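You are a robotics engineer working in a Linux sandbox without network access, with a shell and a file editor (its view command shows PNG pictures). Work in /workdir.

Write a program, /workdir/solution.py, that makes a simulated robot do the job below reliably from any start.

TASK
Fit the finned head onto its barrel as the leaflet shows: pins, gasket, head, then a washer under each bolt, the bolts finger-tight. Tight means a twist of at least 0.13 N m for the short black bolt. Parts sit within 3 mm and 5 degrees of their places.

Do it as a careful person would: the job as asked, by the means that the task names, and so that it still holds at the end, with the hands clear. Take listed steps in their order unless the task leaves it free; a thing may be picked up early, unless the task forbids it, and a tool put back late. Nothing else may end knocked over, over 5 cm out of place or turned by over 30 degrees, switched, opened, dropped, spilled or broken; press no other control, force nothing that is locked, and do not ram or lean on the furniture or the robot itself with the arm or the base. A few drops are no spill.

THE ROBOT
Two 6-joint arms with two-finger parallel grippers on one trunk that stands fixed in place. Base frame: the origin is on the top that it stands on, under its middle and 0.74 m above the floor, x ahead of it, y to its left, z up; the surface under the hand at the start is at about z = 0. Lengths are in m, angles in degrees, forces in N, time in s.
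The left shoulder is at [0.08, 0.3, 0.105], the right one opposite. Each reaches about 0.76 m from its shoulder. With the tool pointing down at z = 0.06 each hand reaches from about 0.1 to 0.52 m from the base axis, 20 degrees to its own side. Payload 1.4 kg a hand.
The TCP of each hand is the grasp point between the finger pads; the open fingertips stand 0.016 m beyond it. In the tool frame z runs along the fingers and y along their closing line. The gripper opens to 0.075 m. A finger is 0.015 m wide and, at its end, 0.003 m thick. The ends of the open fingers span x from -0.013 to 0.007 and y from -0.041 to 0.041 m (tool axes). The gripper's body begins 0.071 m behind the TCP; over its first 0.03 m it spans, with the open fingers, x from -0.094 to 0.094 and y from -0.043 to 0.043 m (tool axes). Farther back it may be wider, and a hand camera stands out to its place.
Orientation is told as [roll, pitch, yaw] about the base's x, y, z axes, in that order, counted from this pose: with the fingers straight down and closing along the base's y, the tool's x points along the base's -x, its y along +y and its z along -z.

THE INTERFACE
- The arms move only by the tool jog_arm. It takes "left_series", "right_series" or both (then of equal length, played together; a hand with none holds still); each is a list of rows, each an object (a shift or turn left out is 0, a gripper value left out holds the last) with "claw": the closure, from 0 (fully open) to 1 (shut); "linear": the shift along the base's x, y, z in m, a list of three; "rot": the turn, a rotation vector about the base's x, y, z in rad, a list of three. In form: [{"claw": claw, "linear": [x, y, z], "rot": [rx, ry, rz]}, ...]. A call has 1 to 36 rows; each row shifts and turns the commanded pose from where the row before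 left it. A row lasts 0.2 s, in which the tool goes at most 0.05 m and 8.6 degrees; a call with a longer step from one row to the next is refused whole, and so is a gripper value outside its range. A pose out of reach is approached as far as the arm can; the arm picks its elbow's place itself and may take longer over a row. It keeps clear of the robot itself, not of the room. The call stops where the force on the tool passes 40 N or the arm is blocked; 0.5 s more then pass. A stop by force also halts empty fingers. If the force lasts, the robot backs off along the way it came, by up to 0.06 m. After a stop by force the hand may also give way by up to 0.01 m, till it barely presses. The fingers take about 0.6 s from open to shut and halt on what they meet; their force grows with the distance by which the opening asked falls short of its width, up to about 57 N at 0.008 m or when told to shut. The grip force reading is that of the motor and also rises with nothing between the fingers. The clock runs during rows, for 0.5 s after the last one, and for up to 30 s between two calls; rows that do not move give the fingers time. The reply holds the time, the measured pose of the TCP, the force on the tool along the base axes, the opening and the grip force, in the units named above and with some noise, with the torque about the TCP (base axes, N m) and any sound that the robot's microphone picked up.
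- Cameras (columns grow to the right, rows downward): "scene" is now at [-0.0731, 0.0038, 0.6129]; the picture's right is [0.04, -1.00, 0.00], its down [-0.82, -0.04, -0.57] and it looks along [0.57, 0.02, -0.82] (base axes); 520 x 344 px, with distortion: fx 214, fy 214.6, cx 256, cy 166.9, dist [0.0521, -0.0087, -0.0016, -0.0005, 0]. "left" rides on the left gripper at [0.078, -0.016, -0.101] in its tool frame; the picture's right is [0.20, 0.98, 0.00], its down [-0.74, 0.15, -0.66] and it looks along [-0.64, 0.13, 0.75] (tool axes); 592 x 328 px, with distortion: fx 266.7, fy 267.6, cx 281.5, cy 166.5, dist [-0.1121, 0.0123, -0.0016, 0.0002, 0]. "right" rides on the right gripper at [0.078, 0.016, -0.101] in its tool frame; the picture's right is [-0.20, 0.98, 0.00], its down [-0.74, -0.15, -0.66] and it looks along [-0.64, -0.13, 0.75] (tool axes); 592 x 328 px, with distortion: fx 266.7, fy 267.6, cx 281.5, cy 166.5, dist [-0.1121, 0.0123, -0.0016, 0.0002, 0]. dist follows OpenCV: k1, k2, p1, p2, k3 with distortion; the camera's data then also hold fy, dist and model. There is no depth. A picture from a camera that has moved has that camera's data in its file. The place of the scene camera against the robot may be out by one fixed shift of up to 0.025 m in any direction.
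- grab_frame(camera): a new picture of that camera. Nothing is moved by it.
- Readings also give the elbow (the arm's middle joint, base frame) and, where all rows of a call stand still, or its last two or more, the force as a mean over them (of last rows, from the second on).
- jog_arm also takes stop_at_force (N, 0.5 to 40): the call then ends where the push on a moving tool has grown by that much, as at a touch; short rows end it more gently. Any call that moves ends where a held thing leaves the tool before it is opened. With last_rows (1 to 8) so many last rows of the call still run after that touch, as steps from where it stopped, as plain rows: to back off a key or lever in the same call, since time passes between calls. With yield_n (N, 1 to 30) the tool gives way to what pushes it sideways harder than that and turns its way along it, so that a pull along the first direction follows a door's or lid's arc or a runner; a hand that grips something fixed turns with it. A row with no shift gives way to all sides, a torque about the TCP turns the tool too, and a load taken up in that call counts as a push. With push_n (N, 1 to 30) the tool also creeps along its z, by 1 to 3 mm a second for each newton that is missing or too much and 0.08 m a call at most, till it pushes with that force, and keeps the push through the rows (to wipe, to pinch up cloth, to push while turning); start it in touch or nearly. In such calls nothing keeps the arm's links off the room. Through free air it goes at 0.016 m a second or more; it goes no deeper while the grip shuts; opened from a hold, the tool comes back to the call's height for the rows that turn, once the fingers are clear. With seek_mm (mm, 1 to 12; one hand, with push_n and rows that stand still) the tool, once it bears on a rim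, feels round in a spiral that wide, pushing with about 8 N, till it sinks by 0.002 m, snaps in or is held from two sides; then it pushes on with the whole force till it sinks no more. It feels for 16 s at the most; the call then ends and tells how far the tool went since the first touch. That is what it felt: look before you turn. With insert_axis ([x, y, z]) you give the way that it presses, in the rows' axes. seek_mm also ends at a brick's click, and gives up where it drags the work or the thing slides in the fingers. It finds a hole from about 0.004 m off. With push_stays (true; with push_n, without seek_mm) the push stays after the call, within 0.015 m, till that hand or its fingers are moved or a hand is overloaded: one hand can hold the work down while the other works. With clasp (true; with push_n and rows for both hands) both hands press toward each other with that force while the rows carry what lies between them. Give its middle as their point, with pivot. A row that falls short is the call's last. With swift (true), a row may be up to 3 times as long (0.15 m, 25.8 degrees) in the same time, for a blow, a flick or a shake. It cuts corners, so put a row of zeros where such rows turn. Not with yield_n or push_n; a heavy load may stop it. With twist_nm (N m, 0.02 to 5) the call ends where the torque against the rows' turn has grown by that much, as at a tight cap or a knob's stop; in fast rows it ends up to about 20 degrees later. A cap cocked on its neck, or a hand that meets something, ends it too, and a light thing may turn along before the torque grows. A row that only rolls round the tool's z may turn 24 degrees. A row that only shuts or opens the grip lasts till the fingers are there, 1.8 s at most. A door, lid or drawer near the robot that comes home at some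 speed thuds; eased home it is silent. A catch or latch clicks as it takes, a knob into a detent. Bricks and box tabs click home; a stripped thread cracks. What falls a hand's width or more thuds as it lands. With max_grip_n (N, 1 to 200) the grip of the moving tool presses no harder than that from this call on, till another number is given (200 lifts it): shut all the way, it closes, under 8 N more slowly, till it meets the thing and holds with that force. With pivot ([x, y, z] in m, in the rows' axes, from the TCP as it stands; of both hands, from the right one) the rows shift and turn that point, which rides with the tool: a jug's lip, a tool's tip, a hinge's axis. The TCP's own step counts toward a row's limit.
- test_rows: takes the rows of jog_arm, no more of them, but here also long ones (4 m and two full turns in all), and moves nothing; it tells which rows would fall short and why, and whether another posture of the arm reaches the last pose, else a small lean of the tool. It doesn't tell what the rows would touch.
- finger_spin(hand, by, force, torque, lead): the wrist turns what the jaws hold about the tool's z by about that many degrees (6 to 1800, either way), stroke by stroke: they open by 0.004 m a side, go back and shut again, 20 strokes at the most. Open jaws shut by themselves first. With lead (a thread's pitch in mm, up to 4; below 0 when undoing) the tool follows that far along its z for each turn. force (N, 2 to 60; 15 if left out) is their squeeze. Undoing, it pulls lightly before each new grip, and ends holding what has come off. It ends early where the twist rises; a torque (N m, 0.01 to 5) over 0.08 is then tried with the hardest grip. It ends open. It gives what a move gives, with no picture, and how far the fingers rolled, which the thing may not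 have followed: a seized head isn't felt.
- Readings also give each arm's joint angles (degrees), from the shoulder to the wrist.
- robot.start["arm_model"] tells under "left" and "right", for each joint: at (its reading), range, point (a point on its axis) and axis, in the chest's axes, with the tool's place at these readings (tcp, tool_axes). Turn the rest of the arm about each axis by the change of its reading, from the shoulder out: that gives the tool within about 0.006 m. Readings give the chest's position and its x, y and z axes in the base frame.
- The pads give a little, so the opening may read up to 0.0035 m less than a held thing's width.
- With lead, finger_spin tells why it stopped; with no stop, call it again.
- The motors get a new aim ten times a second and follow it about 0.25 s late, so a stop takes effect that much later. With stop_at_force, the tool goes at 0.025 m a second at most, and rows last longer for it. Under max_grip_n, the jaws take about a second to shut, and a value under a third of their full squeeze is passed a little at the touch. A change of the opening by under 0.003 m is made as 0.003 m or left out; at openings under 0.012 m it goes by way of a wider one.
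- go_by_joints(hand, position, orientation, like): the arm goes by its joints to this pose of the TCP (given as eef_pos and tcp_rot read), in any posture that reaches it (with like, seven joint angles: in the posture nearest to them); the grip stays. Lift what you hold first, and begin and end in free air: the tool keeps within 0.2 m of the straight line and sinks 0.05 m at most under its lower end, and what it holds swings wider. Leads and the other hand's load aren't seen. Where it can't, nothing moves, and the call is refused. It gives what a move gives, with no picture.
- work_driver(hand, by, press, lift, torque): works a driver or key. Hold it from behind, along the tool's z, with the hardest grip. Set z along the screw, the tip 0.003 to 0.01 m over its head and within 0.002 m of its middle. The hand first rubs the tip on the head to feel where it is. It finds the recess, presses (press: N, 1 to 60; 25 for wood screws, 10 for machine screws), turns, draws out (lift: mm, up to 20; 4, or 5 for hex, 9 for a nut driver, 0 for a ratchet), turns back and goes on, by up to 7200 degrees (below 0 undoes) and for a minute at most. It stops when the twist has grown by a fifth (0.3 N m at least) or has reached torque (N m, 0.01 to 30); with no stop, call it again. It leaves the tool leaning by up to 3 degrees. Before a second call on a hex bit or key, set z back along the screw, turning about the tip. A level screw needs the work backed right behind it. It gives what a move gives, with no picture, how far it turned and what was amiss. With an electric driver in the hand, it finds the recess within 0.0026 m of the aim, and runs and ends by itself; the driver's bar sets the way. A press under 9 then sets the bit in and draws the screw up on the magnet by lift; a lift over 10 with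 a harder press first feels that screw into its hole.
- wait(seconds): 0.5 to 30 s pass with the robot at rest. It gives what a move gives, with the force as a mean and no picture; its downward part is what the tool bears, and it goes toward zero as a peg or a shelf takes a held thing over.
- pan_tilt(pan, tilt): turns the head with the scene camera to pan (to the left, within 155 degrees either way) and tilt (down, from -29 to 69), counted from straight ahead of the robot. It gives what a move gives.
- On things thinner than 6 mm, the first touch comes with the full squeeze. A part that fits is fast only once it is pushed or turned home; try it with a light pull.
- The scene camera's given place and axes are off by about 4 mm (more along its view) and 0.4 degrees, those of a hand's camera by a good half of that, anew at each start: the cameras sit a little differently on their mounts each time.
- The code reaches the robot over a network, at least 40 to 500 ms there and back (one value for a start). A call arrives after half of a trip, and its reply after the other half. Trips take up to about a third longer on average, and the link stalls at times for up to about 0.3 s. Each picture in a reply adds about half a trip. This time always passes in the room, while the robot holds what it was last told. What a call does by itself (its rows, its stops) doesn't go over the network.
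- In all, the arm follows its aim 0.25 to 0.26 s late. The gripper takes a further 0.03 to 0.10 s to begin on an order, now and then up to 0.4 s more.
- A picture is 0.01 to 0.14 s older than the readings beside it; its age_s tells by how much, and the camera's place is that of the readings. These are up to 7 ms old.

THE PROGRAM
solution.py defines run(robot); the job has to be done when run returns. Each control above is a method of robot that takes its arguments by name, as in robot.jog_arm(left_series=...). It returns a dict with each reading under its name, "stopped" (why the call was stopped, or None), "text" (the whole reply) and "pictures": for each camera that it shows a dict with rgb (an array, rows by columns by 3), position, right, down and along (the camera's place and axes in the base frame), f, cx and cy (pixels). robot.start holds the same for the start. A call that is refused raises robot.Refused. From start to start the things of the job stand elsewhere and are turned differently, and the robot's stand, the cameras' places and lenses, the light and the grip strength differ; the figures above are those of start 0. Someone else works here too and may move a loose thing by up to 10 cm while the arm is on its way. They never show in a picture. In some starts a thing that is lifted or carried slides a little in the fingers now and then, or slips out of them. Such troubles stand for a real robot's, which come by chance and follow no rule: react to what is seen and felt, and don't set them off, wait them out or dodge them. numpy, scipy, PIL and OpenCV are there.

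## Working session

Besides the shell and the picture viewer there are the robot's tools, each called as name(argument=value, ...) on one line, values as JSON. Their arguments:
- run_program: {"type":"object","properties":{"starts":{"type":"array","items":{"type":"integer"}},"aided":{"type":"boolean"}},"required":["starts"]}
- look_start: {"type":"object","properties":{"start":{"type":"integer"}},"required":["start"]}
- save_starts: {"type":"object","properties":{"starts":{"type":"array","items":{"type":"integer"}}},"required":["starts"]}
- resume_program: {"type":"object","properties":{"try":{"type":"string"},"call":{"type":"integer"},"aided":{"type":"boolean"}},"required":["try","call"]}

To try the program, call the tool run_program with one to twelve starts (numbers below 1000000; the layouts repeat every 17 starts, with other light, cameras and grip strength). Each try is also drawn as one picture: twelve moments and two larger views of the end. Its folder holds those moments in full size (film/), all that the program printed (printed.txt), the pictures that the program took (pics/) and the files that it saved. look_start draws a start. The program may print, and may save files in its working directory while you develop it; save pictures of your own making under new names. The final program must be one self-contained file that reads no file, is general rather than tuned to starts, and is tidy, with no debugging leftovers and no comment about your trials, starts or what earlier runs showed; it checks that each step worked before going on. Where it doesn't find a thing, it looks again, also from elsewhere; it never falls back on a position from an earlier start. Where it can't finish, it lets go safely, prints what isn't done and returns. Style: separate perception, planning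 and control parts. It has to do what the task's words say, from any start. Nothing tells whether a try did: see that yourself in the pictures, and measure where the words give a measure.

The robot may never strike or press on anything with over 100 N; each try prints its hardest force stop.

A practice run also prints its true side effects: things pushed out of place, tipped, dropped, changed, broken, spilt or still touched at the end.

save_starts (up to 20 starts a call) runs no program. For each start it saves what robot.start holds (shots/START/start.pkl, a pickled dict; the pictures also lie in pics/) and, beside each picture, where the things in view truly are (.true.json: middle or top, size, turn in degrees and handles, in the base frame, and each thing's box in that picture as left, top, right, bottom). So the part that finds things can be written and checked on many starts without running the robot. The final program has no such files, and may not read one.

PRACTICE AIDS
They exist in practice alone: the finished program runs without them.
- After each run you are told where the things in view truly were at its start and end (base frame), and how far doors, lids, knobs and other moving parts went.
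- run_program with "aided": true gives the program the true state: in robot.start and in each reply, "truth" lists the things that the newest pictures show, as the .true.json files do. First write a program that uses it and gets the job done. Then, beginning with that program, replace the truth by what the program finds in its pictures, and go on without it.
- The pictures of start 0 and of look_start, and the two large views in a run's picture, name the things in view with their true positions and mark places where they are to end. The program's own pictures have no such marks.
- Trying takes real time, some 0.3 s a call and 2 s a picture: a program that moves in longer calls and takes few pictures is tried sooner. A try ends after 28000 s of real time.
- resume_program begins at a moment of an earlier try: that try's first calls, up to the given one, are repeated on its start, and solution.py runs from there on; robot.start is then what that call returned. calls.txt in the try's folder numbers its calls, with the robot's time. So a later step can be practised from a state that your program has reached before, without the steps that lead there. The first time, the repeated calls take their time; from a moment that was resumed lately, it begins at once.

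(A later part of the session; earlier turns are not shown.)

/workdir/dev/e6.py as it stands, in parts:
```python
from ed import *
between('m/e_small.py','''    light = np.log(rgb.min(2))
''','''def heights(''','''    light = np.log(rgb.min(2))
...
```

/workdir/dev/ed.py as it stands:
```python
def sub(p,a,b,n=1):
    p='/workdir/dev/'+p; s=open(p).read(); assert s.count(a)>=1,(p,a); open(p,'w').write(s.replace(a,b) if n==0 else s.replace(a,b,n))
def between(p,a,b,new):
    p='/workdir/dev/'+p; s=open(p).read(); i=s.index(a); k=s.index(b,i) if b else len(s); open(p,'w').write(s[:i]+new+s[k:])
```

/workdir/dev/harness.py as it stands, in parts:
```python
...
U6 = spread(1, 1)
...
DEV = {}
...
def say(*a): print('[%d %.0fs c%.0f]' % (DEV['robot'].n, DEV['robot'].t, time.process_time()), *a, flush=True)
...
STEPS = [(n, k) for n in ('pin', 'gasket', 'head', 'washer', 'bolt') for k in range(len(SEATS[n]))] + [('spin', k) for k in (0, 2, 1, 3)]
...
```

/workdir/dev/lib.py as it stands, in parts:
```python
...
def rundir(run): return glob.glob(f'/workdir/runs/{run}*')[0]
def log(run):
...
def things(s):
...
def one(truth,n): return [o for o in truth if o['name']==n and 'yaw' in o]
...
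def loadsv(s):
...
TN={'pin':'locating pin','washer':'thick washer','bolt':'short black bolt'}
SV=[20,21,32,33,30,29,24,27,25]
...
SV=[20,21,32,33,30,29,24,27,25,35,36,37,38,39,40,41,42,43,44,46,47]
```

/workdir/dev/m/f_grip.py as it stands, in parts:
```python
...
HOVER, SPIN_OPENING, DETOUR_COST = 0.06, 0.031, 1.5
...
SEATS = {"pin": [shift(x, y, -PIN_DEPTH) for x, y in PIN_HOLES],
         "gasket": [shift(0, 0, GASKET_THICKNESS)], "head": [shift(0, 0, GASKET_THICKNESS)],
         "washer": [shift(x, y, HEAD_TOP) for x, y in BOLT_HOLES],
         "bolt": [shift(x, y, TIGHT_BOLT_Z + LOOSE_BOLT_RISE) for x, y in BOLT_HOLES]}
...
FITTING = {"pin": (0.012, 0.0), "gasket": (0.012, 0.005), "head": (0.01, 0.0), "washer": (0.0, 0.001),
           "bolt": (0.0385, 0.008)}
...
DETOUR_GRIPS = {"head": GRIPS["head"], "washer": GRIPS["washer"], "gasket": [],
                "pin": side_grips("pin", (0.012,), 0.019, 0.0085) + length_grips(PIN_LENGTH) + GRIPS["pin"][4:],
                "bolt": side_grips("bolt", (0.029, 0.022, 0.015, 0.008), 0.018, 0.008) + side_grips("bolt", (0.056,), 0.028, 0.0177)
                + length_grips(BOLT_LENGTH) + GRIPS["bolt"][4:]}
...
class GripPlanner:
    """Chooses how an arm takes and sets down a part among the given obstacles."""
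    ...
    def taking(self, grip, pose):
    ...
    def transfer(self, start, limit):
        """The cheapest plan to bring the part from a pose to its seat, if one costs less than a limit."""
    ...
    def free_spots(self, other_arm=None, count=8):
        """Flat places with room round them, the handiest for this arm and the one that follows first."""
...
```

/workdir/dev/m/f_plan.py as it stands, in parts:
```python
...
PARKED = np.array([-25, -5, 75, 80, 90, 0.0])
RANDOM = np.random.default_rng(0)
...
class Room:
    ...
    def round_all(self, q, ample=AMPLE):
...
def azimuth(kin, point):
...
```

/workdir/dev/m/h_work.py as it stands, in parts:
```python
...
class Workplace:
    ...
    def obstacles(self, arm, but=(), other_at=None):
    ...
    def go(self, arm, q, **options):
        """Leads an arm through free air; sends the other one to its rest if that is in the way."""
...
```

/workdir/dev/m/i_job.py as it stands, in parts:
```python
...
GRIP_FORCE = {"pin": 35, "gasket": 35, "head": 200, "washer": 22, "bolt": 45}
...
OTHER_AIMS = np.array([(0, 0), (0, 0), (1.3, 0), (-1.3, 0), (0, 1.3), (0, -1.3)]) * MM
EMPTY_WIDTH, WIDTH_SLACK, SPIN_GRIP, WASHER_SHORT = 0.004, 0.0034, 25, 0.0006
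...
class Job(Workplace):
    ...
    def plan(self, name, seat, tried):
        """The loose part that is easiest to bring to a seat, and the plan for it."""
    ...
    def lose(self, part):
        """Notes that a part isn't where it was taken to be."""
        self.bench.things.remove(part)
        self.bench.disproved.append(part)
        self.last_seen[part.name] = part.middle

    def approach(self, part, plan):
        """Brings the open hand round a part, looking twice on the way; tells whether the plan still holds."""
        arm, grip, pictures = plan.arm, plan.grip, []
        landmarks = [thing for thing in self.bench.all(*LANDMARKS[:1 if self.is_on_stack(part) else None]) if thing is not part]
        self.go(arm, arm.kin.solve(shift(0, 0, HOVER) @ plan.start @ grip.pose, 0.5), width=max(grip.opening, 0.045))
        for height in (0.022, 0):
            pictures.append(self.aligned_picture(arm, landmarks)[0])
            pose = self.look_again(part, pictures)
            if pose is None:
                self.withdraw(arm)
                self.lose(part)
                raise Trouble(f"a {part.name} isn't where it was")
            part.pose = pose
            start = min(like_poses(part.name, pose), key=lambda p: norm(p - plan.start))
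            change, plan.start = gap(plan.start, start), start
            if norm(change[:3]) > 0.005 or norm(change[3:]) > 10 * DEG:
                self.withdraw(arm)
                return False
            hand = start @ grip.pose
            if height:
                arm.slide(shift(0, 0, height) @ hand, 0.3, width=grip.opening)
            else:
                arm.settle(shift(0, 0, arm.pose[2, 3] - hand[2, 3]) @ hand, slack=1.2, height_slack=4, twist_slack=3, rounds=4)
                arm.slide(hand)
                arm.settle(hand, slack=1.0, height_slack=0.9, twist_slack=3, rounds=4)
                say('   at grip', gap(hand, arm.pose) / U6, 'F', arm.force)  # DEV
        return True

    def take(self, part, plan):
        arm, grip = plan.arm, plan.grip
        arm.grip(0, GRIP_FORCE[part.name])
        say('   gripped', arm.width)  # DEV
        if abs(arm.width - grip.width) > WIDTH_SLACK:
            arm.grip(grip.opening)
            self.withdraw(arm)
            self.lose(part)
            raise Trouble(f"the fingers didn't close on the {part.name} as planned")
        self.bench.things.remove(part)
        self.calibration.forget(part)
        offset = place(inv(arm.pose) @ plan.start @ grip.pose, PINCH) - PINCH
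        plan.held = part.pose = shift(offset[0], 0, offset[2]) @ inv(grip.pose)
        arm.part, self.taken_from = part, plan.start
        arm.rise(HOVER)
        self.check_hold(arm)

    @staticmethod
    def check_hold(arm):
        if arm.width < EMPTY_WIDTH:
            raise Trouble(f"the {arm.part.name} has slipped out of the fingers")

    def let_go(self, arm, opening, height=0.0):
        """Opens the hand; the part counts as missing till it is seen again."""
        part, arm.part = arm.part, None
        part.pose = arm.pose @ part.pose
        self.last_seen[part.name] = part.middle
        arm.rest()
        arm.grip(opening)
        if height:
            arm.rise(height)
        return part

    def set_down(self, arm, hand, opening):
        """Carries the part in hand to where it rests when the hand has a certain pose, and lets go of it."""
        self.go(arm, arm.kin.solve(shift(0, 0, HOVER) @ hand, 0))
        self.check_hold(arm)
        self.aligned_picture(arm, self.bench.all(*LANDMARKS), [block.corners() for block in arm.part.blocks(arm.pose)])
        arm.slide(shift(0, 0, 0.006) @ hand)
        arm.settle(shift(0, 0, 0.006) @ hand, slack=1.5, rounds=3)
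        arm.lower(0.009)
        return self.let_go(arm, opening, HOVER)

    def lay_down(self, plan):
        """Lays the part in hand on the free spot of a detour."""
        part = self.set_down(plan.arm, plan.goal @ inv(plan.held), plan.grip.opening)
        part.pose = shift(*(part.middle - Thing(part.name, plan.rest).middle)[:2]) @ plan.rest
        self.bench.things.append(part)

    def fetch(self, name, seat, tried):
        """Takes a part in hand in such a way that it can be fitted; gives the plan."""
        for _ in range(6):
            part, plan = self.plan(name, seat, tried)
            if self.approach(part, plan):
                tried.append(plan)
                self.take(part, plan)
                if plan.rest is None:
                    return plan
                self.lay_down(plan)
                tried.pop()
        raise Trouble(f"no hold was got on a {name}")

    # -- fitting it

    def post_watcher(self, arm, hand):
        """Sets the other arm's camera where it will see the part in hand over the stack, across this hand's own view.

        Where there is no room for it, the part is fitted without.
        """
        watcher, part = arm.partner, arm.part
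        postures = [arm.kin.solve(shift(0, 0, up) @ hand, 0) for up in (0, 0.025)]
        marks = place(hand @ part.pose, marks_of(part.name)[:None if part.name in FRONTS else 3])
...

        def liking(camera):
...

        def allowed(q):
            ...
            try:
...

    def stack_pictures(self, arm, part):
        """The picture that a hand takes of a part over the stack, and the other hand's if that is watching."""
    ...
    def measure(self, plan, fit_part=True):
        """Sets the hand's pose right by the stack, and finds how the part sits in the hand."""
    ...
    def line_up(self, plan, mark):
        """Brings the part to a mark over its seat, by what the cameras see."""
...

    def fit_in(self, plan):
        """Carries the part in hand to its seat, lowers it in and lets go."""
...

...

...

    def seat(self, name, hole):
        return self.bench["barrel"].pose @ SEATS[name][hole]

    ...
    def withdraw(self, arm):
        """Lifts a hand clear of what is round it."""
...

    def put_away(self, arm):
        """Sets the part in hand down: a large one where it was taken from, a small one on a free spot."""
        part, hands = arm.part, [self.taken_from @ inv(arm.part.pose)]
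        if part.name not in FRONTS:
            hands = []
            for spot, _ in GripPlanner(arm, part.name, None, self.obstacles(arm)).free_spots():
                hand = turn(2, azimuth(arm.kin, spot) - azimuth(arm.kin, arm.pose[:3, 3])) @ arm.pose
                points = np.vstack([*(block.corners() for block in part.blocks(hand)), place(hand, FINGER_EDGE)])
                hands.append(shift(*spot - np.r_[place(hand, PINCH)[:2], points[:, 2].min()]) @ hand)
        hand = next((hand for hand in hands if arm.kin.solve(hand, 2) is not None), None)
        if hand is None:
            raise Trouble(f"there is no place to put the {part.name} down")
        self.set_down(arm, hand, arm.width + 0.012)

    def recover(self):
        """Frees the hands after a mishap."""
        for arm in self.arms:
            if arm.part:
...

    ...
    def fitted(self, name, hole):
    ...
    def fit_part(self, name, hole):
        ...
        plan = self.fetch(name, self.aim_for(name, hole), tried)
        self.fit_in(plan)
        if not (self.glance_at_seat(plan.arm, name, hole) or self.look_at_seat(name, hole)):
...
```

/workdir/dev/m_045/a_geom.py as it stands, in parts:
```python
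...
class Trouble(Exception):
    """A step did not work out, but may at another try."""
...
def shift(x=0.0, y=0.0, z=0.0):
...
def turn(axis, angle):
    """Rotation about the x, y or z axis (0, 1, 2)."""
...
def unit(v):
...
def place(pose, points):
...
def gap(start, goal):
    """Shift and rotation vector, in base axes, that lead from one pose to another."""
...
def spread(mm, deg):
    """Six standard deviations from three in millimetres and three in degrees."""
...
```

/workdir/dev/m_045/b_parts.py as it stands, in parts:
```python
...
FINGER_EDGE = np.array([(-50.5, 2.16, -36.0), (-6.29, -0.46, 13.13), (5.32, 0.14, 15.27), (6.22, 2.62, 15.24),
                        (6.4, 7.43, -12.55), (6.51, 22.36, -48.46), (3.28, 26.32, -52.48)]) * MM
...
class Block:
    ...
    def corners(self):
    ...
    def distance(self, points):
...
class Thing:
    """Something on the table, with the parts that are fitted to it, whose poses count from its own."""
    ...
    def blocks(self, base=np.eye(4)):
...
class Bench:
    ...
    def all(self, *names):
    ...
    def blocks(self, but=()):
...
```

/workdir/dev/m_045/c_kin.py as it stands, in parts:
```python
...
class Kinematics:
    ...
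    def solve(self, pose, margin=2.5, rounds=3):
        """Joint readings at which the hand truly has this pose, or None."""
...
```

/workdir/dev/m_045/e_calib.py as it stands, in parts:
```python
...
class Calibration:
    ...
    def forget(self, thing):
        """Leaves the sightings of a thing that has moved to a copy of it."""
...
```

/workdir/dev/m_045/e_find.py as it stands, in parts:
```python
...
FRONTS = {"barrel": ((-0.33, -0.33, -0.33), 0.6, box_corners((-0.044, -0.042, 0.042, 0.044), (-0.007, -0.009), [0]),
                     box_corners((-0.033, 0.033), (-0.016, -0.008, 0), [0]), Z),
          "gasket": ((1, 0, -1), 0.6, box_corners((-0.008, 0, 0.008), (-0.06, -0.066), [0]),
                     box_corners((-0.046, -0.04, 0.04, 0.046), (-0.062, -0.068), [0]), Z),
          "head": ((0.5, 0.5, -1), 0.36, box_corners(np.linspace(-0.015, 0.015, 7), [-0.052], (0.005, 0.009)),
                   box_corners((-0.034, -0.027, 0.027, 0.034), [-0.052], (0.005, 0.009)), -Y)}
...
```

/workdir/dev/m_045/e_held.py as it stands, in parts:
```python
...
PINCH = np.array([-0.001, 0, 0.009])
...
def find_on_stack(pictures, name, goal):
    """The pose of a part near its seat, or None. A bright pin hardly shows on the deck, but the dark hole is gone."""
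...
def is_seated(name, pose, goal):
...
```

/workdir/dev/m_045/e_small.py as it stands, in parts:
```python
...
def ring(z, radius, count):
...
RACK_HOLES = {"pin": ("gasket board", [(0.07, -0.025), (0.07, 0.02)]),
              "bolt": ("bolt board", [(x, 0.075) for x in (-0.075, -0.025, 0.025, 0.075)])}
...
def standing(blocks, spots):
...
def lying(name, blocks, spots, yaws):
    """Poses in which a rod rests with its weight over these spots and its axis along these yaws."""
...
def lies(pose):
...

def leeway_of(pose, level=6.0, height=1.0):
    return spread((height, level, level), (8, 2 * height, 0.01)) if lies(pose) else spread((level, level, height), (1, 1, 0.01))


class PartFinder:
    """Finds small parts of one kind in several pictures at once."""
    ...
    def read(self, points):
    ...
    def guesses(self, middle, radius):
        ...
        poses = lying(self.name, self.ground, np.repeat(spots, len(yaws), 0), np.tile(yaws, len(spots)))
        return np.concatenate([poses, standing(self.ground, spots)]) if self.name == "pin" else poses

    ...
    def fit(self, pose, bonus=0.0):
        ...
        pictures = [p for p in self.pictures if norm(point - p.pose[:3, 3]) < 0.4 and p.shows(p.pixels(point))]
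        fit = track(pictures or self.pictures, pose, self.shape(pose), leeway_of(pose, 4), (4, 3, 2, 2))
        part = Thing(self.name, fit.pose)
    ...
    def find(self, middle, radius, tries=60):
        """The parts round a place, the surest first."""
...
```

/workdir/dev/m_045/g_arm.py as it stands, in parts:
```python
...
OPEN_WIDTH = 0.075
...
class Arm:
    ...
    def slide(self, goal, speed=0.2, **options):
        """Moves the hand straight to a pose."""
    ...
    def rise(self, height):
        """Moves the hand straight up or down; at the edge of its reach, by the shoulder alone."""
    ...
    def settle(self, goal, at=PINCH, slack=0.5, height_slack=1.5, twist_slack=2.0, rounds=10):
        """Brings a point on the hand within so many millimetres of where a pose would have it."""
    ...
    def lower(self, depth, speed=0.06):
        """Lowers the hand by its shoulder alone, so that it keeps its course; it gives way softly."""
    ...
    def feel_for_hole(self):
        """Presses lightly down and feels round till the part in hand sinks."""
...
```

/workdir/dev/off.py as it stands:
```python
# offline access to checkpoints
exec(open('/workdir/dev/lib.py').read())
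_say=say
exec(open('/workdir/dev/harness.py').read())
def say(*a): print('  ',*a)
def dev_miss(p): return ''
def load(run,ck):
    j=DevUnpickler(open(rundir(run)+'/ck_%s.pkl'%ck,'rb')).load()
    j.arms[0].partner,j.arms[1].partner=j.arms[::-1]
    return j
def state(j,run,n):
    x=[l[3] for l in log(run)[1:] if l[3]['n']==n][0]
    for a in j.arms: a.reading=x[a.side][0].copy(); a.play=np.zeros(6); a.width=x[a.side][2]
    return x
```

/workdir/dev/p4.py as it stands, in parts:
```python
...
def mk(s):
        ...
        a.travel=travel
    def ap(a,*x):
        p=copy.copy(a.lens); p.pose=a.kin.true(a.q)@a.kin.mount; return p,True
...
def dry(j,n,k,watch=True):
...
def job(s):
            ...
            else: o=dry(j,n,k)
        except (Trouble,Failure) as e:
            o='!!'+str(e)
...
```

```bash
cd /workdir/dev; cat m/e_held.py
```

```text
# ---------------------------------------------------------------- perception: parts in the hand and on the stack

PINCH = np.array([-0.001, 0, 0.009])
# How far off its seat a part may be: sideways and up in millimetres, tilted in degrees.
SEAT_SLACK = {"pin": (1.8, 2, 5), "gasket": (3, 2.8, 2.5), "head": (3, 2.4, 2), "washer": (2.7, 1.8, 5), "bolt": (2.5, 3, 5)}


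def marks_of(name):
    """Points that a camera should see to tell where a part is."""
    return SHAPES[name](Z)[::8, :3] if name in FRONTS else CORES[name]


def fit_in_hand(pictures, hand, held, shape):
    """Fits a part that was gripped in a certain way; the fit's pose counts from the hand's."""
    def outline(eye):
        return carried(held, shape(place(inv(held), eye)))
    fit = track(pictures, hand, outline, spread((1.2, 0.8, 1.2), (1, 2, 1)), (4, 3, 3, 2, 2), pivot=PINCH)
    fit.pose = inv(hand) @ fit.pose @ held
    return fit


def fit_slipped(pictures, hand, held, shape):
    """Fits a part that may have slid down between the fingers, or swung about them."""
    down = unit(-hand[2, :3] * (1, 0, 1))
    slips = [shift(*PINCH + down * slide) @ turn(1, swing) @ shift(*-PINCH)
             for slide in (-0.003, 0, 0.003, 0.006, 0.009) for swing in (0, -6, 6, -13, 13, -22, 22)]
    return max((fit_in_hand(pictures, hand, slip @ held, shape) for slip in slips), key=lambda fit: fit.support)


def fit_on_stack(pictures, name, goal):
    """Fits a part at its seat or, if that is plainly better, beside or over it; what is sunk in the stack is left out."""
    sunk = {"pin": 0.014, "bolt": 0.04}.get(name, -1)

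    def outline(eye):
        edges = SHAPES[name](eye)
        return edges[edges[:, 2] > sunk]
    if name == "washer":
        offsets, leeway = [(0, 0, 0), *ring(0, 0.003, 6), *ring(0, 0.006, 10)], spread((2, 2, 0.15), (0.5, 0.5, 0.01))
    else:
        offsets = Z * np.arange(0, 0.042 if name == "bolt" else 0.014, 0.003)[:, None]
        leeway = spread(1.5, (1, 1, 1 if name in FRONTS else 0.01))
    fits = [track(pictures, shift(*offset) @ goal, outline, leeway, (4, 3, 2, 2)) for offset in offsets]
    return max(fits, key=lambda fit: fit.support + 0.08 * is_seated(name, fit.pose, goal))


def find_on_stack(pictures, name, goal):
    """The pose of a part near its seat, or None. A bright pin hardly shows on the deck, but the dark hole is gone."""
    fit = fit_on_stack(pictures, name, goal)
    say('   inspect', name, 'score %.2f shown %.2f' % (fit.score, fit.shown), gap(goal, fit.pose) / U6, dev_miss(Thing(name, fit.pose)))  # DEV
    if name == "pin":
        darkness = np.mean([hole_darkness(picture, place(goal, PIN_DEPTH * Z)) for picture in pictures])
        say('   darkness %.2f' % darkness)  # DEV
        return None if darkness > 0.5 else fit.pose if fit.score > 0.6 else goal
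    return fit.pose if fit.score > (0.4 if name == "bolt" else 0.5) else None


def is_seated(name, pose, goal):
    if pose is None:
        return False
    miss, (sideways, up, tilt) = gap(goal, pose) / spread(1, 1), SEAT_SLACK[name]
    return norm(miss[:2]) < sideways and abs(miss[2]) < up and norm(miss[3:5]) < tilt


def hole_darkness(picture, mouth):
    """By what share a small hole in the deck is darker than the deck round it."""
    inside, beside = (picture.sample(picture.pixels(mouth + ring(0, radius, 12)))[0].mean(1) for radius in (0.002, 0.009))
    return 1 - np.median(inside) / np.median(beside)
```

```bash
cd /workdir/dev; cat > t2.py <<'F'
from ed import *
between('m/i_job.py','''            else:
                arm.settle(shift(0, 0, arm.pose[2, 3] - hand[2, 3])''','''        self.bench.things.remove(part)
        self.calibration.forget(part)''','''        arm.settle(shift(0, 0, arm.pose[2, 3] - hand[2, 3]) @ hand, slack=1.2, height_slack=4, twist_slack=3, rounds=4)
        arm.slide(hand)
        if norm(gap(hand, arm.pose)[:3]) < 0.009:
            arm.settle(hand, slack=1.0, height_slack=0.9, twist_slack=3, rounds=4)
        say('   at grip', gap(hand, arm.pose) / U6, 'F', arm.force)  # DEV
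        if norm(gap(hand, arm.pose)[:3]) > 0.0045:
            raise Trouble(f"the hand doesn't get to the {part.name}")
        return True

    def take(self, part, plan):
        arm, grip = plan.arm, plan.grip
        arm.grip(0, GRIP_FORCE[part.name])
        if part.name == "washer" and arm.width > grip.width + WIDTH_SLACK / 2:     # it has caught the boss as well
            arm.grip(grip.opening)
            arm.settle(shift(0, 0, 0.0013) @ arm.pose, slack=1.2, height_slack=0.5, rounds=4)
            arm.grip(0, GRIP_FORCE[part.name])
        say('   gripped', arm.width)  # DEV
        if abs(arm.width - grip.width) > WIDTH_SLACK:
            arm.grip(grip.opening)
            self.withdraw(arm)
            self.lose(part)
            raise Trouble(f"the fingers didn't close on the {part.name} as planned")
''')
sub('m/i_job.py','''            if self.approach(part, plan):
                tried.append(plan)
                self.take(part, plan)
                if plan.rest is None:
                    return plan
                self.lay_down(plan)
                tried.pop()
''','''            tried.append(plan)
            if self.approach(part, plan):
                self.take(part, plan)
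                if plan.rest is None:
                    return plan
                self.lay_down(plan)
            tried.pop()
''')
between('m/i_job.py','    def fit_in(self','    def seat(self','''    @staticmethod
    def bring_down(plan):
        """Lowers the part in hand into its seat, feeling for the way where it catches; tells whether it is in."""
        arm, part = plan.arm, plan.arm.part
        entry, release = FITTING[part.name]

        def height():
            return (arm.pose @ part.pose - plan.goal)[2, 3]

        def aside():
            return norm((arm.pose @ part.pose - plan.goal)[:2, 3])

        def is_in():
            return height() < max(release + 0.0035, entry - 0.009) and aside() < 0.007
        if part.name == "bolt":
            arm.lower(height() - entry + 0.007)
            say('   entered to %.1f' % (height() * 1e3), 'F', arm.force, (arm.pose @ part.pose - plan.goal)[:2, 3] * 1e3)  # DEV
            if height() > entry - 0.003:     # it stands on the washer, which feeling round would only drag along
                return False
        arm.lower(height() - max(release, entry - 0.014) + 0.0035)
        say('   lowered to %.1f' % (height() * 1e3), 'F', arm.force, (arm.pose @ part.pose - plan.goal)[:2, 3] * 1e3, arm.width)  # DEV
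        for _ in range(2):
            if part.name != "gasket" and not is_in() and aside() < 0.005:
                arm.feel_for_hole()
                say('   sought to %.1f' % (height() * 1e3), (arm.pose @ part.pose - plan.goal)[:2, 3] * 1e3, arm.width)  # DEV
        if not is_in():
            return False
        if height() > release + 0.0035:
            arm.rise(release - height())
        return True

    def fit_in(self, plan, hole):
        """Carries the part in hand to its seat, lowers it in and lets go."""
        arm, part = plan.arm, plan.arm.part
        entry = FITTING[part.name][0]

        def hand(height):
            return shift(0, 0, entry + height) @ plan.goal @ inv(part.pose)
        self.watching_from = None
        if part.name != "washer":
            self.post_watcher(arm, hand(0.004))
        self.go(arm, arm.kin.solve(hand(0.022), 0), speed=0.5 if part.name == "head" else 0.7)
        for aside in OTHER_AIMS:
            self.measure(plan)
            arm.slide(hand(0.0045))
            mark = plan.goal @ shift(*aside, entry + 0.0035)
            if part.name == "washer":
                mark[:2, 3] += WASHER_SHORT * unit((arm.pose @ arm.kin.mount - mark)[:2, 3])
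                mark[:2, 3] += DEV.get('off', 0) * unit(RANDOM.normal(size=2)) * (len(self.tried.get(("washer", hole), [])) < 2)  # DEV
            if part.name == "bolt": mark[:2, 3] += DEV.get('boff', 0) * unit(RANDOM.normal(size=2)) * (DEV.setdefault(('b', hole), part) is part and not DEV.get(('c', hole))); DEV['c', hole] = 1  # DEV
            self.line_up(plan, mark)
            if part.name == "washer" or self.bring_down(plan):
                return self.let_go(arm, plan.grip.opening, 0.04)
            arm.rise((hand(0.022) - arm.pose)[2, 3])
            if part.name == "bolt":
                self.follow_washer(plan, hole)
        raise Trouble(f"the {part.name} doesn't go in")

    def follow_washer(self, plan, hole):
        """Aims the bolt in hand anew at its washer, which it may have pushed."""
        washer, seat = self.fitted("washer", hole), self.seat("washer", hole)
        pose = find_on_stack(self.stack_pictures(plan.arm, Thing("bolt", plan.arm.pose @ plan.arm.part.pose)), "washer", seat)
        if not is_seated("washer", pose, seat):
            raise Trouble("a washer has been pushed aside")
        washer.pose = shift(*(inv(seat) @ pose)[:2, 3]) @ SEATS["washer"][hole]
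        plan.goal[:2, 3] = pose[:2, 3]

''')
sub('m/i_job.py','self.fit_in(plan)','self.fit_in(plan, hole)')
between('m/i_job.py','    def put_away(self','    def recover(self','''    def put_away(self, arm):
        """Sets the part in hand down where it was taken from or, if that was a rack's hole, on a free spot."""
        part = arm.part
        hands = [self.taken_from @ inv(part.pose)] * (part.name not in RACK_HOLES or lies(self.taken_from))
        for spot, _ in GripPlanner(arm, part.name, None, self.obstacles(arm)).free_spots() if part.name not in FRONTS else []:
            hand = turn(2, azimuth(arm.kin, spot) - azimuth(arm.kin, arm.pose[:3, 3])) @ arm.pose
            points = np.vstack([*(block.corners() for block in part.blocks(hand)), place(hand, FINGER_EDGE)])
            hands.append(shift(*spot - np.r_[place(hand, PINCH)[:2], points[:, 2].min()]) @ hand)
        hand = next((hand for hand in hands if all(arm.kin.solve(shift(0, 0, up) @ hand, 1) is not None for up in (0, HOVER))), None)
        if hand is None:
            raise Trouble(f"there is no place to put the {part.name} down")
        rest = hand @ part.pose
        self.set_down(arm, hand, min(arm.width + 0.012, OPEN_WIDTH))
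        if part.name not in FRONTS:
            self.bench.things.append(Thing(part.name, rest))

''')
sub('m/e_small.py','''np.concatenate([poses, standing(self.ground, spots)]) if self.name == "pin" else poses''','''np.concatenate([poses, standing(self.ground, spots)])''')
sub('m/e_small.py','''def leeway_of(pose, level=6.0, height=1.0):
    return spread((height, level, level), (8, 2 * height, 0.01)) if lies(pose) else spread((level, level, height), (1, 1, 0.01))
''','''def leeway_of(name, pose):
    """How far a part may be from a guess that has it rest on something."""
    return spread((1, 4, 4), (8, 2, 0.01)) if lies(pose) else spread((4, 4, 0.25 if name == "washer" else 1), (1, 1, 0.01))
''')
sub('m/e_small.py','leeway_of(pose, 4)','leeway_of(self.name, pose)')
F
grep -n "leeway_of" m/*.py; python3 t2.py; grep -n "if height:" -B3 -A6 m/i_job.py | head -40; cat p4.out
```

```text
m/e_small.py:87:def leeway_of(pose, level=6.0, height=1.0):
m/e_small.py:175:        fit = track(pictures or self.pictures, pose, self.shape(pose), leeway_of(pose, 4), (4, 3, 2, 2))
82-                self.withdraw(arm)
83-                return False
84-            hand = start @ grip.pose
85:            if height:
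86-                arm.slide(shift(0, 0, height) @ hand, 0.3, width=grip.opening)
87-        arm.settle(shift(0, 0, arm.pose[2, 3] - hand[2, 3]) @ hand, slack=1.2, height_slack=4, twist_slack=3, rounds=4)
88-        arm.slide(hand)
89-        if norm(gap(hand, arm.pose)[:3]) < 0.009:
90-            arm.settle(hand, slack=1.0, height_slack=0.9, twist_slack=3, rounds=4)
91-        say('   at grip', gap(hand, arm.pose) / U6, 'F', arm.force)  # DEV
--
126-        self.last_seen[part.name] = part.middle
127-        arm.rest()
128-        arm.grip(opening)
129:        if height:
130-            arm.rise(height)
131-        return part
132-
133-    def set_down(self, arm, hand, opening):
134-        """Carries the part in hand to where it rests when the hand has a certain pose, and lets go of it."""
135-        self.go(arm, arm.kin.solve(shift(0, 0, HOVER) @ hand, 0))
0 | P l0.1 l0.1 | G l0.7 | H r0.2 | W r1.0 r1.4 r2.0 r1.1 | B r0.6 r0.6 r2.7s>r0.9 r2.9s>r0.7 | S r20 l20 l27 l20 75s/19s
1 | P l0.1 l0.2 | G l0.8 | H r0.9 | W r0.7 r0.7 r1.1 r1.0 | B r0.4 r0.4 r0.4 r1.9 | S r13 r27 r13 l20 55s/8s
```

```bash
cd /workdir/dev; sed -n 1,60p ../runs/045_start55/out.txt | grep -v "register\|view merit\|^   at \[\|  miss \|candidate bolt\|candidate washer" | cut -c1-140 | head -40; cat > t1.py <<'F'
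exec(open('off.py').read())
for run in sys.argv[1:]:
    f=open(rundir(run)+'/log.pkl','rb'); seen={}; first=None
    try:
        while True:
            name,k,r,x=pickle.load(f)
            if x.get('n',0)>130: break
            for o in r.get('truth') or []:
                if 'yaw' not in o: continue
                L=seen.setdefault(o['name'],[]); c=np.array(o['centre'])
                if not any(norm(c-d)<.004 for d in L):
                    L.append(c)
                    if x.get('n',0)>0 and c[2]<.045 and o['name'] not in('locating pin','copper head gasket') or x.get('n',0)>0 and x['n']<62: print(run,x['n'],o['name'],c,o['tilt'])
    except EOFError: pass
F
python3 t1.py 045_start55 045_start57
```

```text
[0 0s c0] OFF 0.0
[45 116s c6] bolt board score 0.67 shown 0.45 [ 0.32 -0.48 -0.11  0.06  0.01 -0.16]
[47 120s c6] head score 0.62 shown 0.81 [0.05 0.58 0.49 0.18 0.2  0.06]
[49 128s c7] bolt board score 0.68 shown 0.55 [ 0.84  0.83  0.31 -0.14  0.17 -0.12]
[52 133s c9]    candidate pin 0.91 [404.93 312.41  20.26]  {vs true [-0.7  0.4  0.4] tilt 0}
[53 142s c14] CHECKPOINT s0 call 53
[53 142s c14] ===== 0 pin 0
[61 161s c17]    candidate pin 0.90 [404.66 312.36  20.52]  {vs true [-1.   0.3  0.6] tilt 0}
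[61 161s c17]    candidate pin 0.83 [398.98 195.9   14.18] L {vs true [-0.7  0.8  1.3] tilt 90}
[61 161s c17] PLAN pin left cost 0.1  at [404.93 312.41  20.26] tilt 25 -> 25
[63 168s c17]    confirm 0.74 [ 0.34 -0.1   0.04] {vs true [-0.4  0.2  0.4] tilt 0}
[65 171s c17]    confirm 0.96 [ 0.1   0.01 -0.3 ] {vs true [-0.2  0.3  0.1] tilt 0}
[67 176s c17]    at grip [-0.16 -0.06  0.39 -0.17 -0.11  0.1 ] F [ 0.2 -0.8 -0.2]
[68 178s c17]    gripped 0.0085
[74 192s c19]    measure pin score 0.84 shown 0.38 [ 0.02  0.09  0.39  0.02  0.03 -0.  ] {vs true [-0.   0.3  1.2] tilt 1}
[80 202s c19]    lowered to 0.7 F [-1.1  2.2  4.9] [-0.47  0.13] 0.0085
[85 208s c19]    inspect pin score 0.62 shown 1.00 [ 0.36 -0.25  0.32  0.11 -0.08 -0.  ] {vs true [0.1 0.2 0.3] tilt 0}
[85 208s c19]    darkness 0.33
[86 210s c19] CHECKPOINT s1 call 86
[86 210s c19] ===== 1 pin 1
[86 210s c28] PLAN pin left cost 3.8  at [398.98 195.9   14.18] tilt 46 -> -45
[88 224s c28]    confirm 0.06 [1.63 0.62 0.27] {vs true [  7.9 -28.5   1.6] tilt 90}
trying again, because a pin isn't where it was
[98 256s c30]    candidate pin 0.85 [392.14 226.44  12.75] L {vs true [-0.5  1.4 -0.2] tilt 90}
[98 256s c34] PLAN pin left cost 3.7  at [392.14 226.44  12.75] tilt 44 -> -45
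[100 268s c34]    confirm 0.83 [ 1.02 -0.13 -0.15] {vs true [ 0.5  1.1 -0.2] tilt 90}
[102 271s c34]    confirm 0.89 [-0.14 -0.2   0.15] {vs true [0.4 0.9 0.1] tilt 90}
[105 277s c34]    at grip [ 0.19  0.17  0.46 -0.24  0.77 -0.18] F [ 0.1 -1.   0.2]
[106 279s c34]    gripped 0.0088
[113 302s c36]    measure pin score 0.76 shown 0.29 [ 0.5   0.06  0.78  0.13  0.32 -0.  ] {vs true [-0.2  0.9 -0.2] tilt 178}
[120 314s c36]    lowered to 1.5 F [-3.4  0.6  2.2] [-0.58 -0.22] 0.0085
[125 320s c36]    inspect pin score 0.67 shown 0.93 [-0.12  0.16  0.74  0.05  0.07  0.  ] {vs true [-0.4  0.6  0.7] tilt 180}
[125 320s c36]    darkness 0.26
[126 322s c36] CHECKPOINT s2 call 126
[126 322s c36] ===== 2 gasket 0
[126 322s c36] PLAN gasket left cost 0.7  at [320.61 290.51  24.33] tilt 10 -> 10
[128 328s c36]    look gasket score 0.92 shown 0.96 [ 0.21 -0.58  0.76  0.03  0.34  0.06]
[130 330s c36]    look gasket score 0.89 shown 0.94 [ 0.03  0.3  -0.61  0.24 -0.23 -0.05]
[132 335s c36]    at grip [ 0.33  0.14 -0.54 -0.05  0.44 -0.03] F [-0.1 -0.4 -0.6]
[133 337s c36]    gripped 0.0289
```

```bash
cd /workdir/dev; sleep 330; cat p4.out; ps aux | grep p4.py | head -3 | cut -c1-100
```

```text
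0 | P l0.1 l0.1 | G l0.7 | H r0.2 | W r1.0 r1.4 r2.0 r1.1 | B r0.6 r0.6 r2.7s>r0.9 r2.9s>r0.7 | S r20 l20 l27 l20 75s/19s
1 | P l0.1 l0.2 | G l0.8 | H r0.9 | W r0.7 r0.7 r1.1 r1.0 | B r0.4 r0.4 r0.4 r1.9 | S r13 r27 r13 l20 55s/8s
2 | P l0.1 l0.1 | G l0.4 | H r0.7 | W r1.4 r2.1 r1.7 r1.0 | B r2.7 r2.4s>r0.7 r2.8s>r1.0 r6.3s>r0.9 | S l27 l13 l13 l20 93s/22s
multiprocessing.pool.RemoteTraceback: 
"""
Traceback (most recent call last):
  File "/workdir/dev/p4.py", line 39, in job
    else: o=dry(j,n,k)
            ~~~^^^^^^^
  File "/workdir/dev/p4.py", line 19, in dry
    part,plan=j.plan(n,SEATS[n][k],[]); arm=plan.arm; g=plan.grip
              ~~~~~~^^^^^^^^^^^^^^^^^^
  File "/workdir/dev/m/i_job.py", line 44, in plan
    self.lose(plans[0][0])
              ~~~~~^^^
IndexError: list index out of range
"""

The above exception was the direct cause of the following exception:

Traceback (most recent call last):
  File "/workdir/dev/p4.py", line 47, in <module>
    for r in Pool(2).imap(job,[int(a) for a in sys.argv[1:]] or range(17)): print(*r,flush=True)
             ~~~~~~~~~~~~^^^^^^^^^^^^^^^^^^^^^^^^^^^^^^^^^^^^^^^^^^^^^^^^^
IndexError: list index out of range
agent    10120  0.0  0.0   3480  1564 ?        R    20:01   0:00 grep p4.py
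```

```bash
cd /workdir/dev; python3 - <<'F'
from ed import *
sub('p4.py',"    def ap(a,*x):","    if s==4: j.bench.things.append(Thing('pin',lying('pin',j.bench['gasket board'].blocks(),np.array([[.385,.194,0]]),np.array([14.]))[0]))\n    def ap(a,*x):")
sub('p4.py',"except (Trouble,Failure) as e:","except (Trouble,Failure,IndexError) as e:")
sub('p4.py',"Pool(2)","Pool(int(__import__('os').environ.get('P',2)))")
F
(P=1 OMP_NUM_THREADS=1 nohup python3 p4.py 4 5 7 8 9 10 11 12 13 15 > p4.out 2>&1 &)
cat > t1.py <<'F'
__name__='x'; exec(open('p4.py').read())
j=mk(3)
for n,k in STEPS[:3]: dry(j,n,k,False)
part,plan=j.plan('head',SEATS['head'][0],[]); arm=plan.arm; g=plan.grip; print(arm.side)
j.bench.things.remove(part); arm.part=part; part.pose=plan.held; arm.width=g.width; arm.reading=PARKED.copy(); w=arm.partner; w.reading=PARKED.copy()
old=j.go_to_best
def gtb(a,views,merit,wanted,allowed):
    room=j.room(a); R=[room.round_all(q) for q,_ in views]; A=[allowed(q) for q,_ in views]
    print(len(views),'room>.03',sum(r>.03 for r in R),'>.021',sum(r>.021 for r in R),'allowed',sum(A),'both',sum(a and r>.021 for a,r in zip(A,R)), 'best room of allowed',sorted([round(r,3) for a,r in zip(A,R) if a])[-5:])
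    return old(a,views,merit,wanted,allowed)
j.go_to_best=gtb
j.post_watcher(arm,shift(0,0,.014)@plan.goal@g.pose); print(j.watching_from, len(j.posts[w]), arm.kin.solve(shift(0,0,.014)@plan.goal@g.pose))
F
OMP_NUM_THREADS=1 python3 t1.py; grep -n "view merit\|=====" ../runs/045_start37/out.txt | head -30 | cut -c1-90
```

```text
right
218 room>.03 160 >.021 181 allowed 0 both 0 best room of allowed []
218 room>.03 160 >.021 181 allowed 0 both 0 best room of allowed []
None 236 [ 66.11  31.18  55.25  75.31  69.49 -49.63]
15:[53 136s c15] ===== 0 pin 0
21:[63 158s c18]    view merit 2.68 sight [ 0.14  0.26 -0.08]
29:[77 182s c18] ===== 1 pin 1
35:[92 211s c20]    view merit 2.75 sight [ 0.15  0.27 -0.11]
42:[106 232s c21] ===== 2 gasket 0
48:[117 257s c23]    view merit 1.43 sight [-0.19  0.2  -0.06]
57:[133 283s c23] ===== 3 head 0
71:[156 346s c29] ===== 4 washer 0
82:[175 386s c32] ===== 5 washer 1
92:[196 437s c36]    view merit 2.81 sight [-0.01 -0.17 -0.14]
93:[198 445s c37]    view merit 4.81 sight [ 0.17 -0.03 -0.14]
109:[222 485s c38] ===== 6 washer 2
122:[247 531s c41] ===== 7 washer 3
132:[270 587s c43]    view merit 2.98 sight [-0.01 -0.12 -0.1 ]
133:[272 593s c44]    view merit 4.90 sight [ 0.13  0.05 -0.1 ]
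148:[291 626s c45] ===== 8 bolt 0
165:[316 685s c52] ===== 9 bolt 1
171:[326 708s c54]    view merit 2.82 sight [ 0.19 -0.2  -0.09]
177:[344 749s c58]    view merit 2.80 sight [ 0.16 -0.03 -0.14]
178:[346 757s c59]    view merit 4.79 sight [-0.01 -0.17 -0.14]
196:[390 891s c82]    view merit 2.81 sight [-0.01 -0.17 -0.14]
197:[392 899s c83]    view merit 4.82 sight [ 0.16 -0.03 -0.14]
209:[423 979s c89]    view merit 2.81 sight [-0.01 -0.17 -0.14]
210:[425 987s c89]    view merit 4.80 sight [ 0.17 -0.03 -0.14]
217:[440 1029s c94]    view merit 3.25 sight [-0.04  0.25 -0.2 ]
224:[457 1058s c94] ===== 10 bolt 2
235:[487 1139s c103]    view merit 2.86 sight [ 0.03 -0.13 -0.13]
236:[489 1144s c104]    view merit 4.76 sight [ 0.17 -0.03 -0.15]
244:[504 1181s c106]    view merit 2.99 sight [ 0.19 -0.18 -0.11]
252:[527 1241s c107]    view merit 2.92 sight [ 0.03 -0.13 -0.11]
```

```bash
cd /workdir/dev; sed -n 57,71p ../runs/045_start37/out.txt | cut -c1-150; for r in 041_start37; do awk '/===== 3 /{p=1} /===== 4/{p=0} p' ../runs/$r/out.txt | cut -c1-150 | head -20; done; cat >> t1.py <<'F'
j=mk(3)
for n,k in STEPS[:3]: dry(j,n,k,False)
part=j.bench['head']; print(part.pose[:3,3])
for a in j.arms:
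    p=GripPlanner(a,'head',j.seat('head',0),j.obstacles(a,[part],PARKED)); t=p.transfer(part.pose,25); print(a.side,t and t.cost)
F
sed -i '/^j.post_watcher/d' t1.py; OMP_NUM_THREADS=1 python3 t1.py
```

```text
[133 283s c23] ===== 3 head 0
[133 283s c24] PLAN head right cost 0.9  at [214.61 -82.08  35.59] tilt 25 -> 25
[137 300s c24]    look head score 0.84 shown 0.80 [ 0.31 -0.33 -0.48 -0.14 -0.11  0.04]
[139 303s c24]    look head score 0.80 shown 0.87 [ 0.02  0.13  0.12  0.08 -0.12  0.01]
[141 308s c24]    at grip [ 0.02 -0.38 -0.6   0.03  0.49 -0.53] F [ 0.7 -0.2 -0.1]
[142 309s c24]    gripped 0.0273
[147 332s c29]    own fit 0.71 0.88 [ 0.1   0.23  0.58 -0.06 -0.22  0.4 ]
[147 332s c29]    measure head score 0.68 shown 0.89 [-0.07  0.06  0.07 -0.01  0.02  0.01] {vs true [0.4 0.6 2.4] tilt 0}
[150 336s c29]    own fit 0.70 0.89 [-0.05  0.14  0.06  0.02  0.01  0.02]
[150 336s c29]    measure head score 0.71 shown 0.89 [-0.01  0.01  0.01  0.   -0.    0.  ] {vs true [ 0.6 -0.   2.6] tilt 1}
[150 336s c29]    miss [-0.35  0.12 -0.11  0.21 -0.52  0.15] {vs true [ 0.6 -0.   2.6] tilt 1}
[151 339s c29]    lowered to 2.8 F [-0.5 -1.3 -1.5] [ 0.46 -0.32] 0.0273
[155 344s c29]    inspect head score 0.80 shown 0.89 [-0.27  0.41  0.46  0.22  0.05 -0.06] {vs true [-0.2  0.3  0.5] tilt 0}
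[156 346s c29] CHECKPOINT s4 call 156
[156 346s c29] ===== 4 washer 0
[162 356s c35] ===== 3 head 0
[162 356s c35] PLAN head right cost 0.9  at [214.91 -81.95  35.52] tilt 25 -> 25
[166 372s c36]    look head score 0.86 shown 0.84 [ 0.57 -0.42 -0.51 -0.19 -0.18  0.04]
[168 375s c36]    look head score 0.79 shown 0.90 [ 0.11  0.13  0.05 -0.1  -0.07 -0.24]
[171 381s c36]    at grip [-0.03  0.28  0.34 -0.09  0.21  1.22] F [0.2 0.5 0.8]
[172 382s c36]    gripped 0.0273
trying again, because no place to look from
   at [('persist', 2494), ('fit_part', 2415), ('fit_in', 2298), ('post_watcher', 2235), ('view_stack', 1969), ('go_to_best', 1900)]
[185 409s c38] PLAN head right cost 1.5  at [215.21 -82.67  36.04] tilt 26 -> 25
[186 409s c38]    look head score 0.83 shown 0.81 [ 0.2   0.44 -0.73  1.04 -0.39 -0.97]
[188 412s c38]    look head score 0.75 shown 0.88 [ 0.16  0.23  0.08 -0.09  0.01 -0.32]
[190 416s c38]    at grip [-0.    0.21  0.6   0.16 -0.01 -0.92] F [-0.1 -0.4  0. ]
[191 418s c38]    gripped 0.0273
trying again, because no place to look from
   at [('persist', 2494), ('fit_part', 2415), ('fit_in', 2298), ('post_watcher', 2235), ('view_stack', 1969), ('go_to_best', 1900)]
[201 440s c41] PLAN head right cost 2.3  at [215.59 -81.68  35.66] tilt 25 -> 25
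[202 440s c41]    look head score 0.86 shown 0.81 [ 0.56 -0.09 -0.53  0.37 -0.43  0.94]
[204 443s c41]    look head score 0.77 shown 0.88 [ 0.05  0.4   0.21  0.02  0.07 -0.23]
[205 446s c41]    at grip [-0.23 -0.07  0.38  0.29  0.24 -0.25] F [-0.2  0.3 -0.3]
[206 448s c41]    gripped 0.0273
right
[ 0.21 -0.08  0.01]
left None
right 0.9512800241903572
```

```bash
cd /workdir/dev; grep -l "loadsv" *.py | xargs ls -lt | head -5; cat p4.out; cat $(grep -l "loadsv" *.py | xargs ls -t | grep -v lib.py | head -1)
```

```text
-rw-r--r-- 1 agent agent  735 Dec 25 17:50 l9p.py
-rw-r--r-- 1 agent agent 7030 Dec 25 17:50 lib.py
-rw-r--r-- 1 agent agent  722 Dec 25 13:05 l9.py
-rw-r--r-- 1 agent agent  868 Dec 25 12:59 l14.py
-rw-r--r-- 1 agent agent  723 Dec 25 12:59 l13.py
exec(open('lib.py').read())
if len(sys.argv)>1: exec(open(sys.argv[1]).read())
from multiprocessing import Pool
def job(s):
    b,P0,T=loadsv(s); name='pin'; t0=time.time(); P=[p for p in P0 if p.cam=='left']
    F=PartFinder(name,P,b); R=F.find(b['gasket board'].pose[:3,3],.26); C=np.array([o['centre'] for o in one(T,TN[name])]); out=[]; good=[];bad=[]
    for f in R[:len(C)+2]:
        d=norm(C-f.middle,axis=1); out.append('%.2f%s%s'%(f.trust,'L' if lies(f.pose) else 'S',' <%.1f>'%(d.min()*1e3) if d.min()<.012 else '')); (good if d.min()<.004 else bad).append(f.trust)
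    return s,'%.1fs'%(time.time()-t0),'  '.join(out),'margin %.2f'%(min(good)-max(bad) if len(good)==len(C) else -1)
for r in Pool(2).imap(job,SV): print(*r)
```

```bash
cd /workdir/dev; cat > l9b.py <<'F'
exec(open('lib.py').read())
def job(s):
    b,P0,T=loadsv(s); res=[]
    for name in ('bolt',):
        t0=time.time(); P=[p for p in P0 if p.cam=='right']
        F=PartFinder(name,P,b); R=F.find(b['bolt board'].pose[:3,3],.26); C=np.array([o['centre'] for o in one(T,TN[name])]); out=[]
        for f in R[:6]:
            d=norm(C-f.middle,axis=1); out.append('%.2f%s%s'%(f.trust,'L' if lies(f.pose) else 'S','*' if d.min()<.005 else '?' if d.min()<.012 else ' '))
        res.append(' '.join(out)+' %.1fs'%(time.time()-t0))
    return s,*res
for s in SV: print(*job(s),flush=True)
F
OMP_NUM_THREADS=1 python3 l9b.py; cat p4.out
```

```text
20 1.00L* 0.98L* 0.97L* 0.90L* 0.52S  0.47S  5.6s
21 1.02L* 0.98S* 0.94L* 0.82L* 0.50S  0.46S  5.6s
32 1.00L* 1.00L* 0.99S* 0.93L* 0.51S  0.50S  4.8s
33 1.04S* 1.03L* 0.99L* 0.96S* 0.55S  0.47S  5.6s
30 1.01L* 0.99L* 0.97L* 0.83L* 0.58S  0.50S  6.5s
29 1.05L* 1.05L* 1.04L* 0.76L* 0.57S  0.53S  5.4s
24 1.04L* 1.03L* 0.97L* 0.83S* 0.68S  0.52S  5.3s
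27 1.04L* 1.00L* 0.99L* 0.89S* 0.53S  0.49S  5.2s
25 1.04L* 1.03L* 0.98S* 0.56S* 0.45S  0.41S  5.6s
35 1.13S* 1.04L* 1.01S* 0.93S* 0.52L  0.49S  5.1s
36 1.14L* 0.96L* 0.96L* 0.71L* 0.50S  0.49S  5.8s
37 1.01L* 0.98L* 0.94L* 0.93L* 0.50S  0.49S  6.1s
38 1.03L* 0.89S* 0.84L* 0.80L* 0.53S  0.48S  5.2s
39 0.97L* 0.97S* 0.96L* 0.95S* 0.51S  0.43S  5.4s
40 1.11S* 1.08S* 0.97L* 0.74L* 0.51L  0.49S  6.2s
41 1.08S* 1.05L* 1.04L* 1.02L* 0.53S  0.49S  6.0s
42 1.02S* 1.00S* 0.92L* 0.90L* 0.50S  0.48S  4.9s
43 1.07L* 0.99S* 0.95L* 0.92S* 0.57S  0.48S  6.4s
44 1.02L* 1.01L* 0.97L* 0.87S* 0.51S  0.47S  6.0s
46 1.03L* 1.00L* 1.00L* 0.96L* 0.52S  0.51S  4.7s
47 0.99L* 0.95L* 0.83L* 0.66L? 0.56L  0.48S  5.4s
4 | P l0.1 l2.7 | G l0.7 | H r0.5 | W r1.0 r1.4 r2.2 r1.7 | B r0.4 r1.3 r1.1 r4.6 | S l27 l27 l34 l20 56s/8s
5 | P l0.2 l0.1 | G l0.4 | H r0.1 | W r1.1 r1.7 r1.5 r1.0 | B r0.4 r0.6 r3.2s>r0.9 r4.3s>r0.9 | S l20 l13 l20 l13 65s/13s
```

```bash
cd /workdir/dev; cat > p5.py <<'F'
__name__='x'; exec(open('p4.py').read())
import matplotlib
F
cat > p5.py <<'F'
__name__='x'; exec(open('p4.py').read())
rng=np.random.default_rng(1)
for s in (6,3,14):
  j=mk(s); j.bench.things=[t for t in j.bench.things if t.name not in ('gasket','head','pin','washer')]; j.bench['barrel'].fitted=[Thing('head',SEATS['head'][0])]
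  flat=[b for t in j.bench.all('gasket board','bolt board') for b in t.blocks()]; solids=j.bench.blocks()
  for name in ('bolt','washer','pin'):
    P=[GripPlanner(a,name,j.seat(name,0),j.obstacles(a,[],PARKED)) for a in j.arms]; bad=[]; n=0
    while n<40:
        c=j.bench[('barrel','bolt board','gasket board')[rng.integers(3)]].pose[:3,3]; spot=np.r_[c[:2]+rng.uniform(-.13,.13,2),0]
        low=[b for b in flat if b.corners()[:,2].max()<.01]
        pose=standing(low,spot[None])[0] if name=='washer' else lying(name,low,spot[None],rng.uniform(0,360,1))[0]
        pts=np.vstack([place(b.pose,np.vstack([ring(z,b.half[0]*.9,10) for z in np.linspace(-b.half[2],b.half[2],6)*.9])) for b in Thing(name,pose).blocks()])
        if min(b.distance(pts).min() for b in solids)<-.0003: continue
        n+=1
        if not any(p.taking(g,pose)[0]<20 for g in DETOUR_GRIPS[name] for p in P):
            d=[(b.distance(pts).min(),t.name,i) for t in j.bench.things for i,b in enumerate(t.blocks()) if b.corners()[:,2].max()>.01]; d=min(d)
            bad.append('(%.0f,%.0f r%.0f) %s%d %.0f'%(*spot[:2]*1e3,min(norm(spot-a.kin.base) for a in j.arms)*1e3,d[1],d[2],d[0]*1e3))
    print(s,name,len(bad),'/',n,' | '.join(bad),flush=True)
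F
OMP_NUM_THREADS=1 timeout 560 python3 p5.py; cat p4.out
```

```text
6 bolt 1 / 40 (394,148 r367) gasket board1 2
6 washer 2 / 40 (404,-316 r345) bolt2 0 | (435,-15 r471) barrel1 5
6 pin 1 / 40 (341,119 r335) barrel1 0
3 bolt 4 / 40 (125,238 r90) barrel1 21 | (130,333 r78) gasket board2 47 | (334,111 r333) barrel1 0 | (207,203 r176) barrel1 1
3 washer 3 / 40 (318,-57 r354) bolt board1 0 | (312,-65 r344) bolt0 0 | (92,231 r76) barrel1 57
3 pin 4 / 40 (372,357 r317) gasket board2 35 | (377,-37 r412) bolt0 0 | (314,95 r326) barrel1 2 | (314,-117 r313) bolt board1 3
14 bolt 0 / 40 
14 washer 2 / 40 (322,77 r344) barrel1 4 | (491,87 r481) barrel1 2
14 pin 3 / 40 (511,95 r496) leaflet0 4 | (510,24 r528) leaflet0 2 | (507,19 r528) leaflet0 5
4 | P l0.1 l2.7 | G l0.7 | H r0.5 | W r1.0 r1.4 r2.2 r1.7 | B r0.4 r1.3 r1.1 r4.6 | S l27 l27 l34 l20 56s/8s
5 | P l0.2 l0.1 | G l0.4 | H r0.1 | W r1.1 r1.7 r1.5 r1.0 | B r0.4 r0.6 r3.2s>r0.9 r4.3s>r0.9 | S l20 l13 l20 l13 65s/13s
7 | P l0.1 l0.7 | G l0.6 | H r0.5 | W r1.8 r1.3 r1.2 r1.7 | B r1.0 r1.1 r1.8 r3.7s>r0.9 | S l13 r13 l13 l20 66s/10s
```

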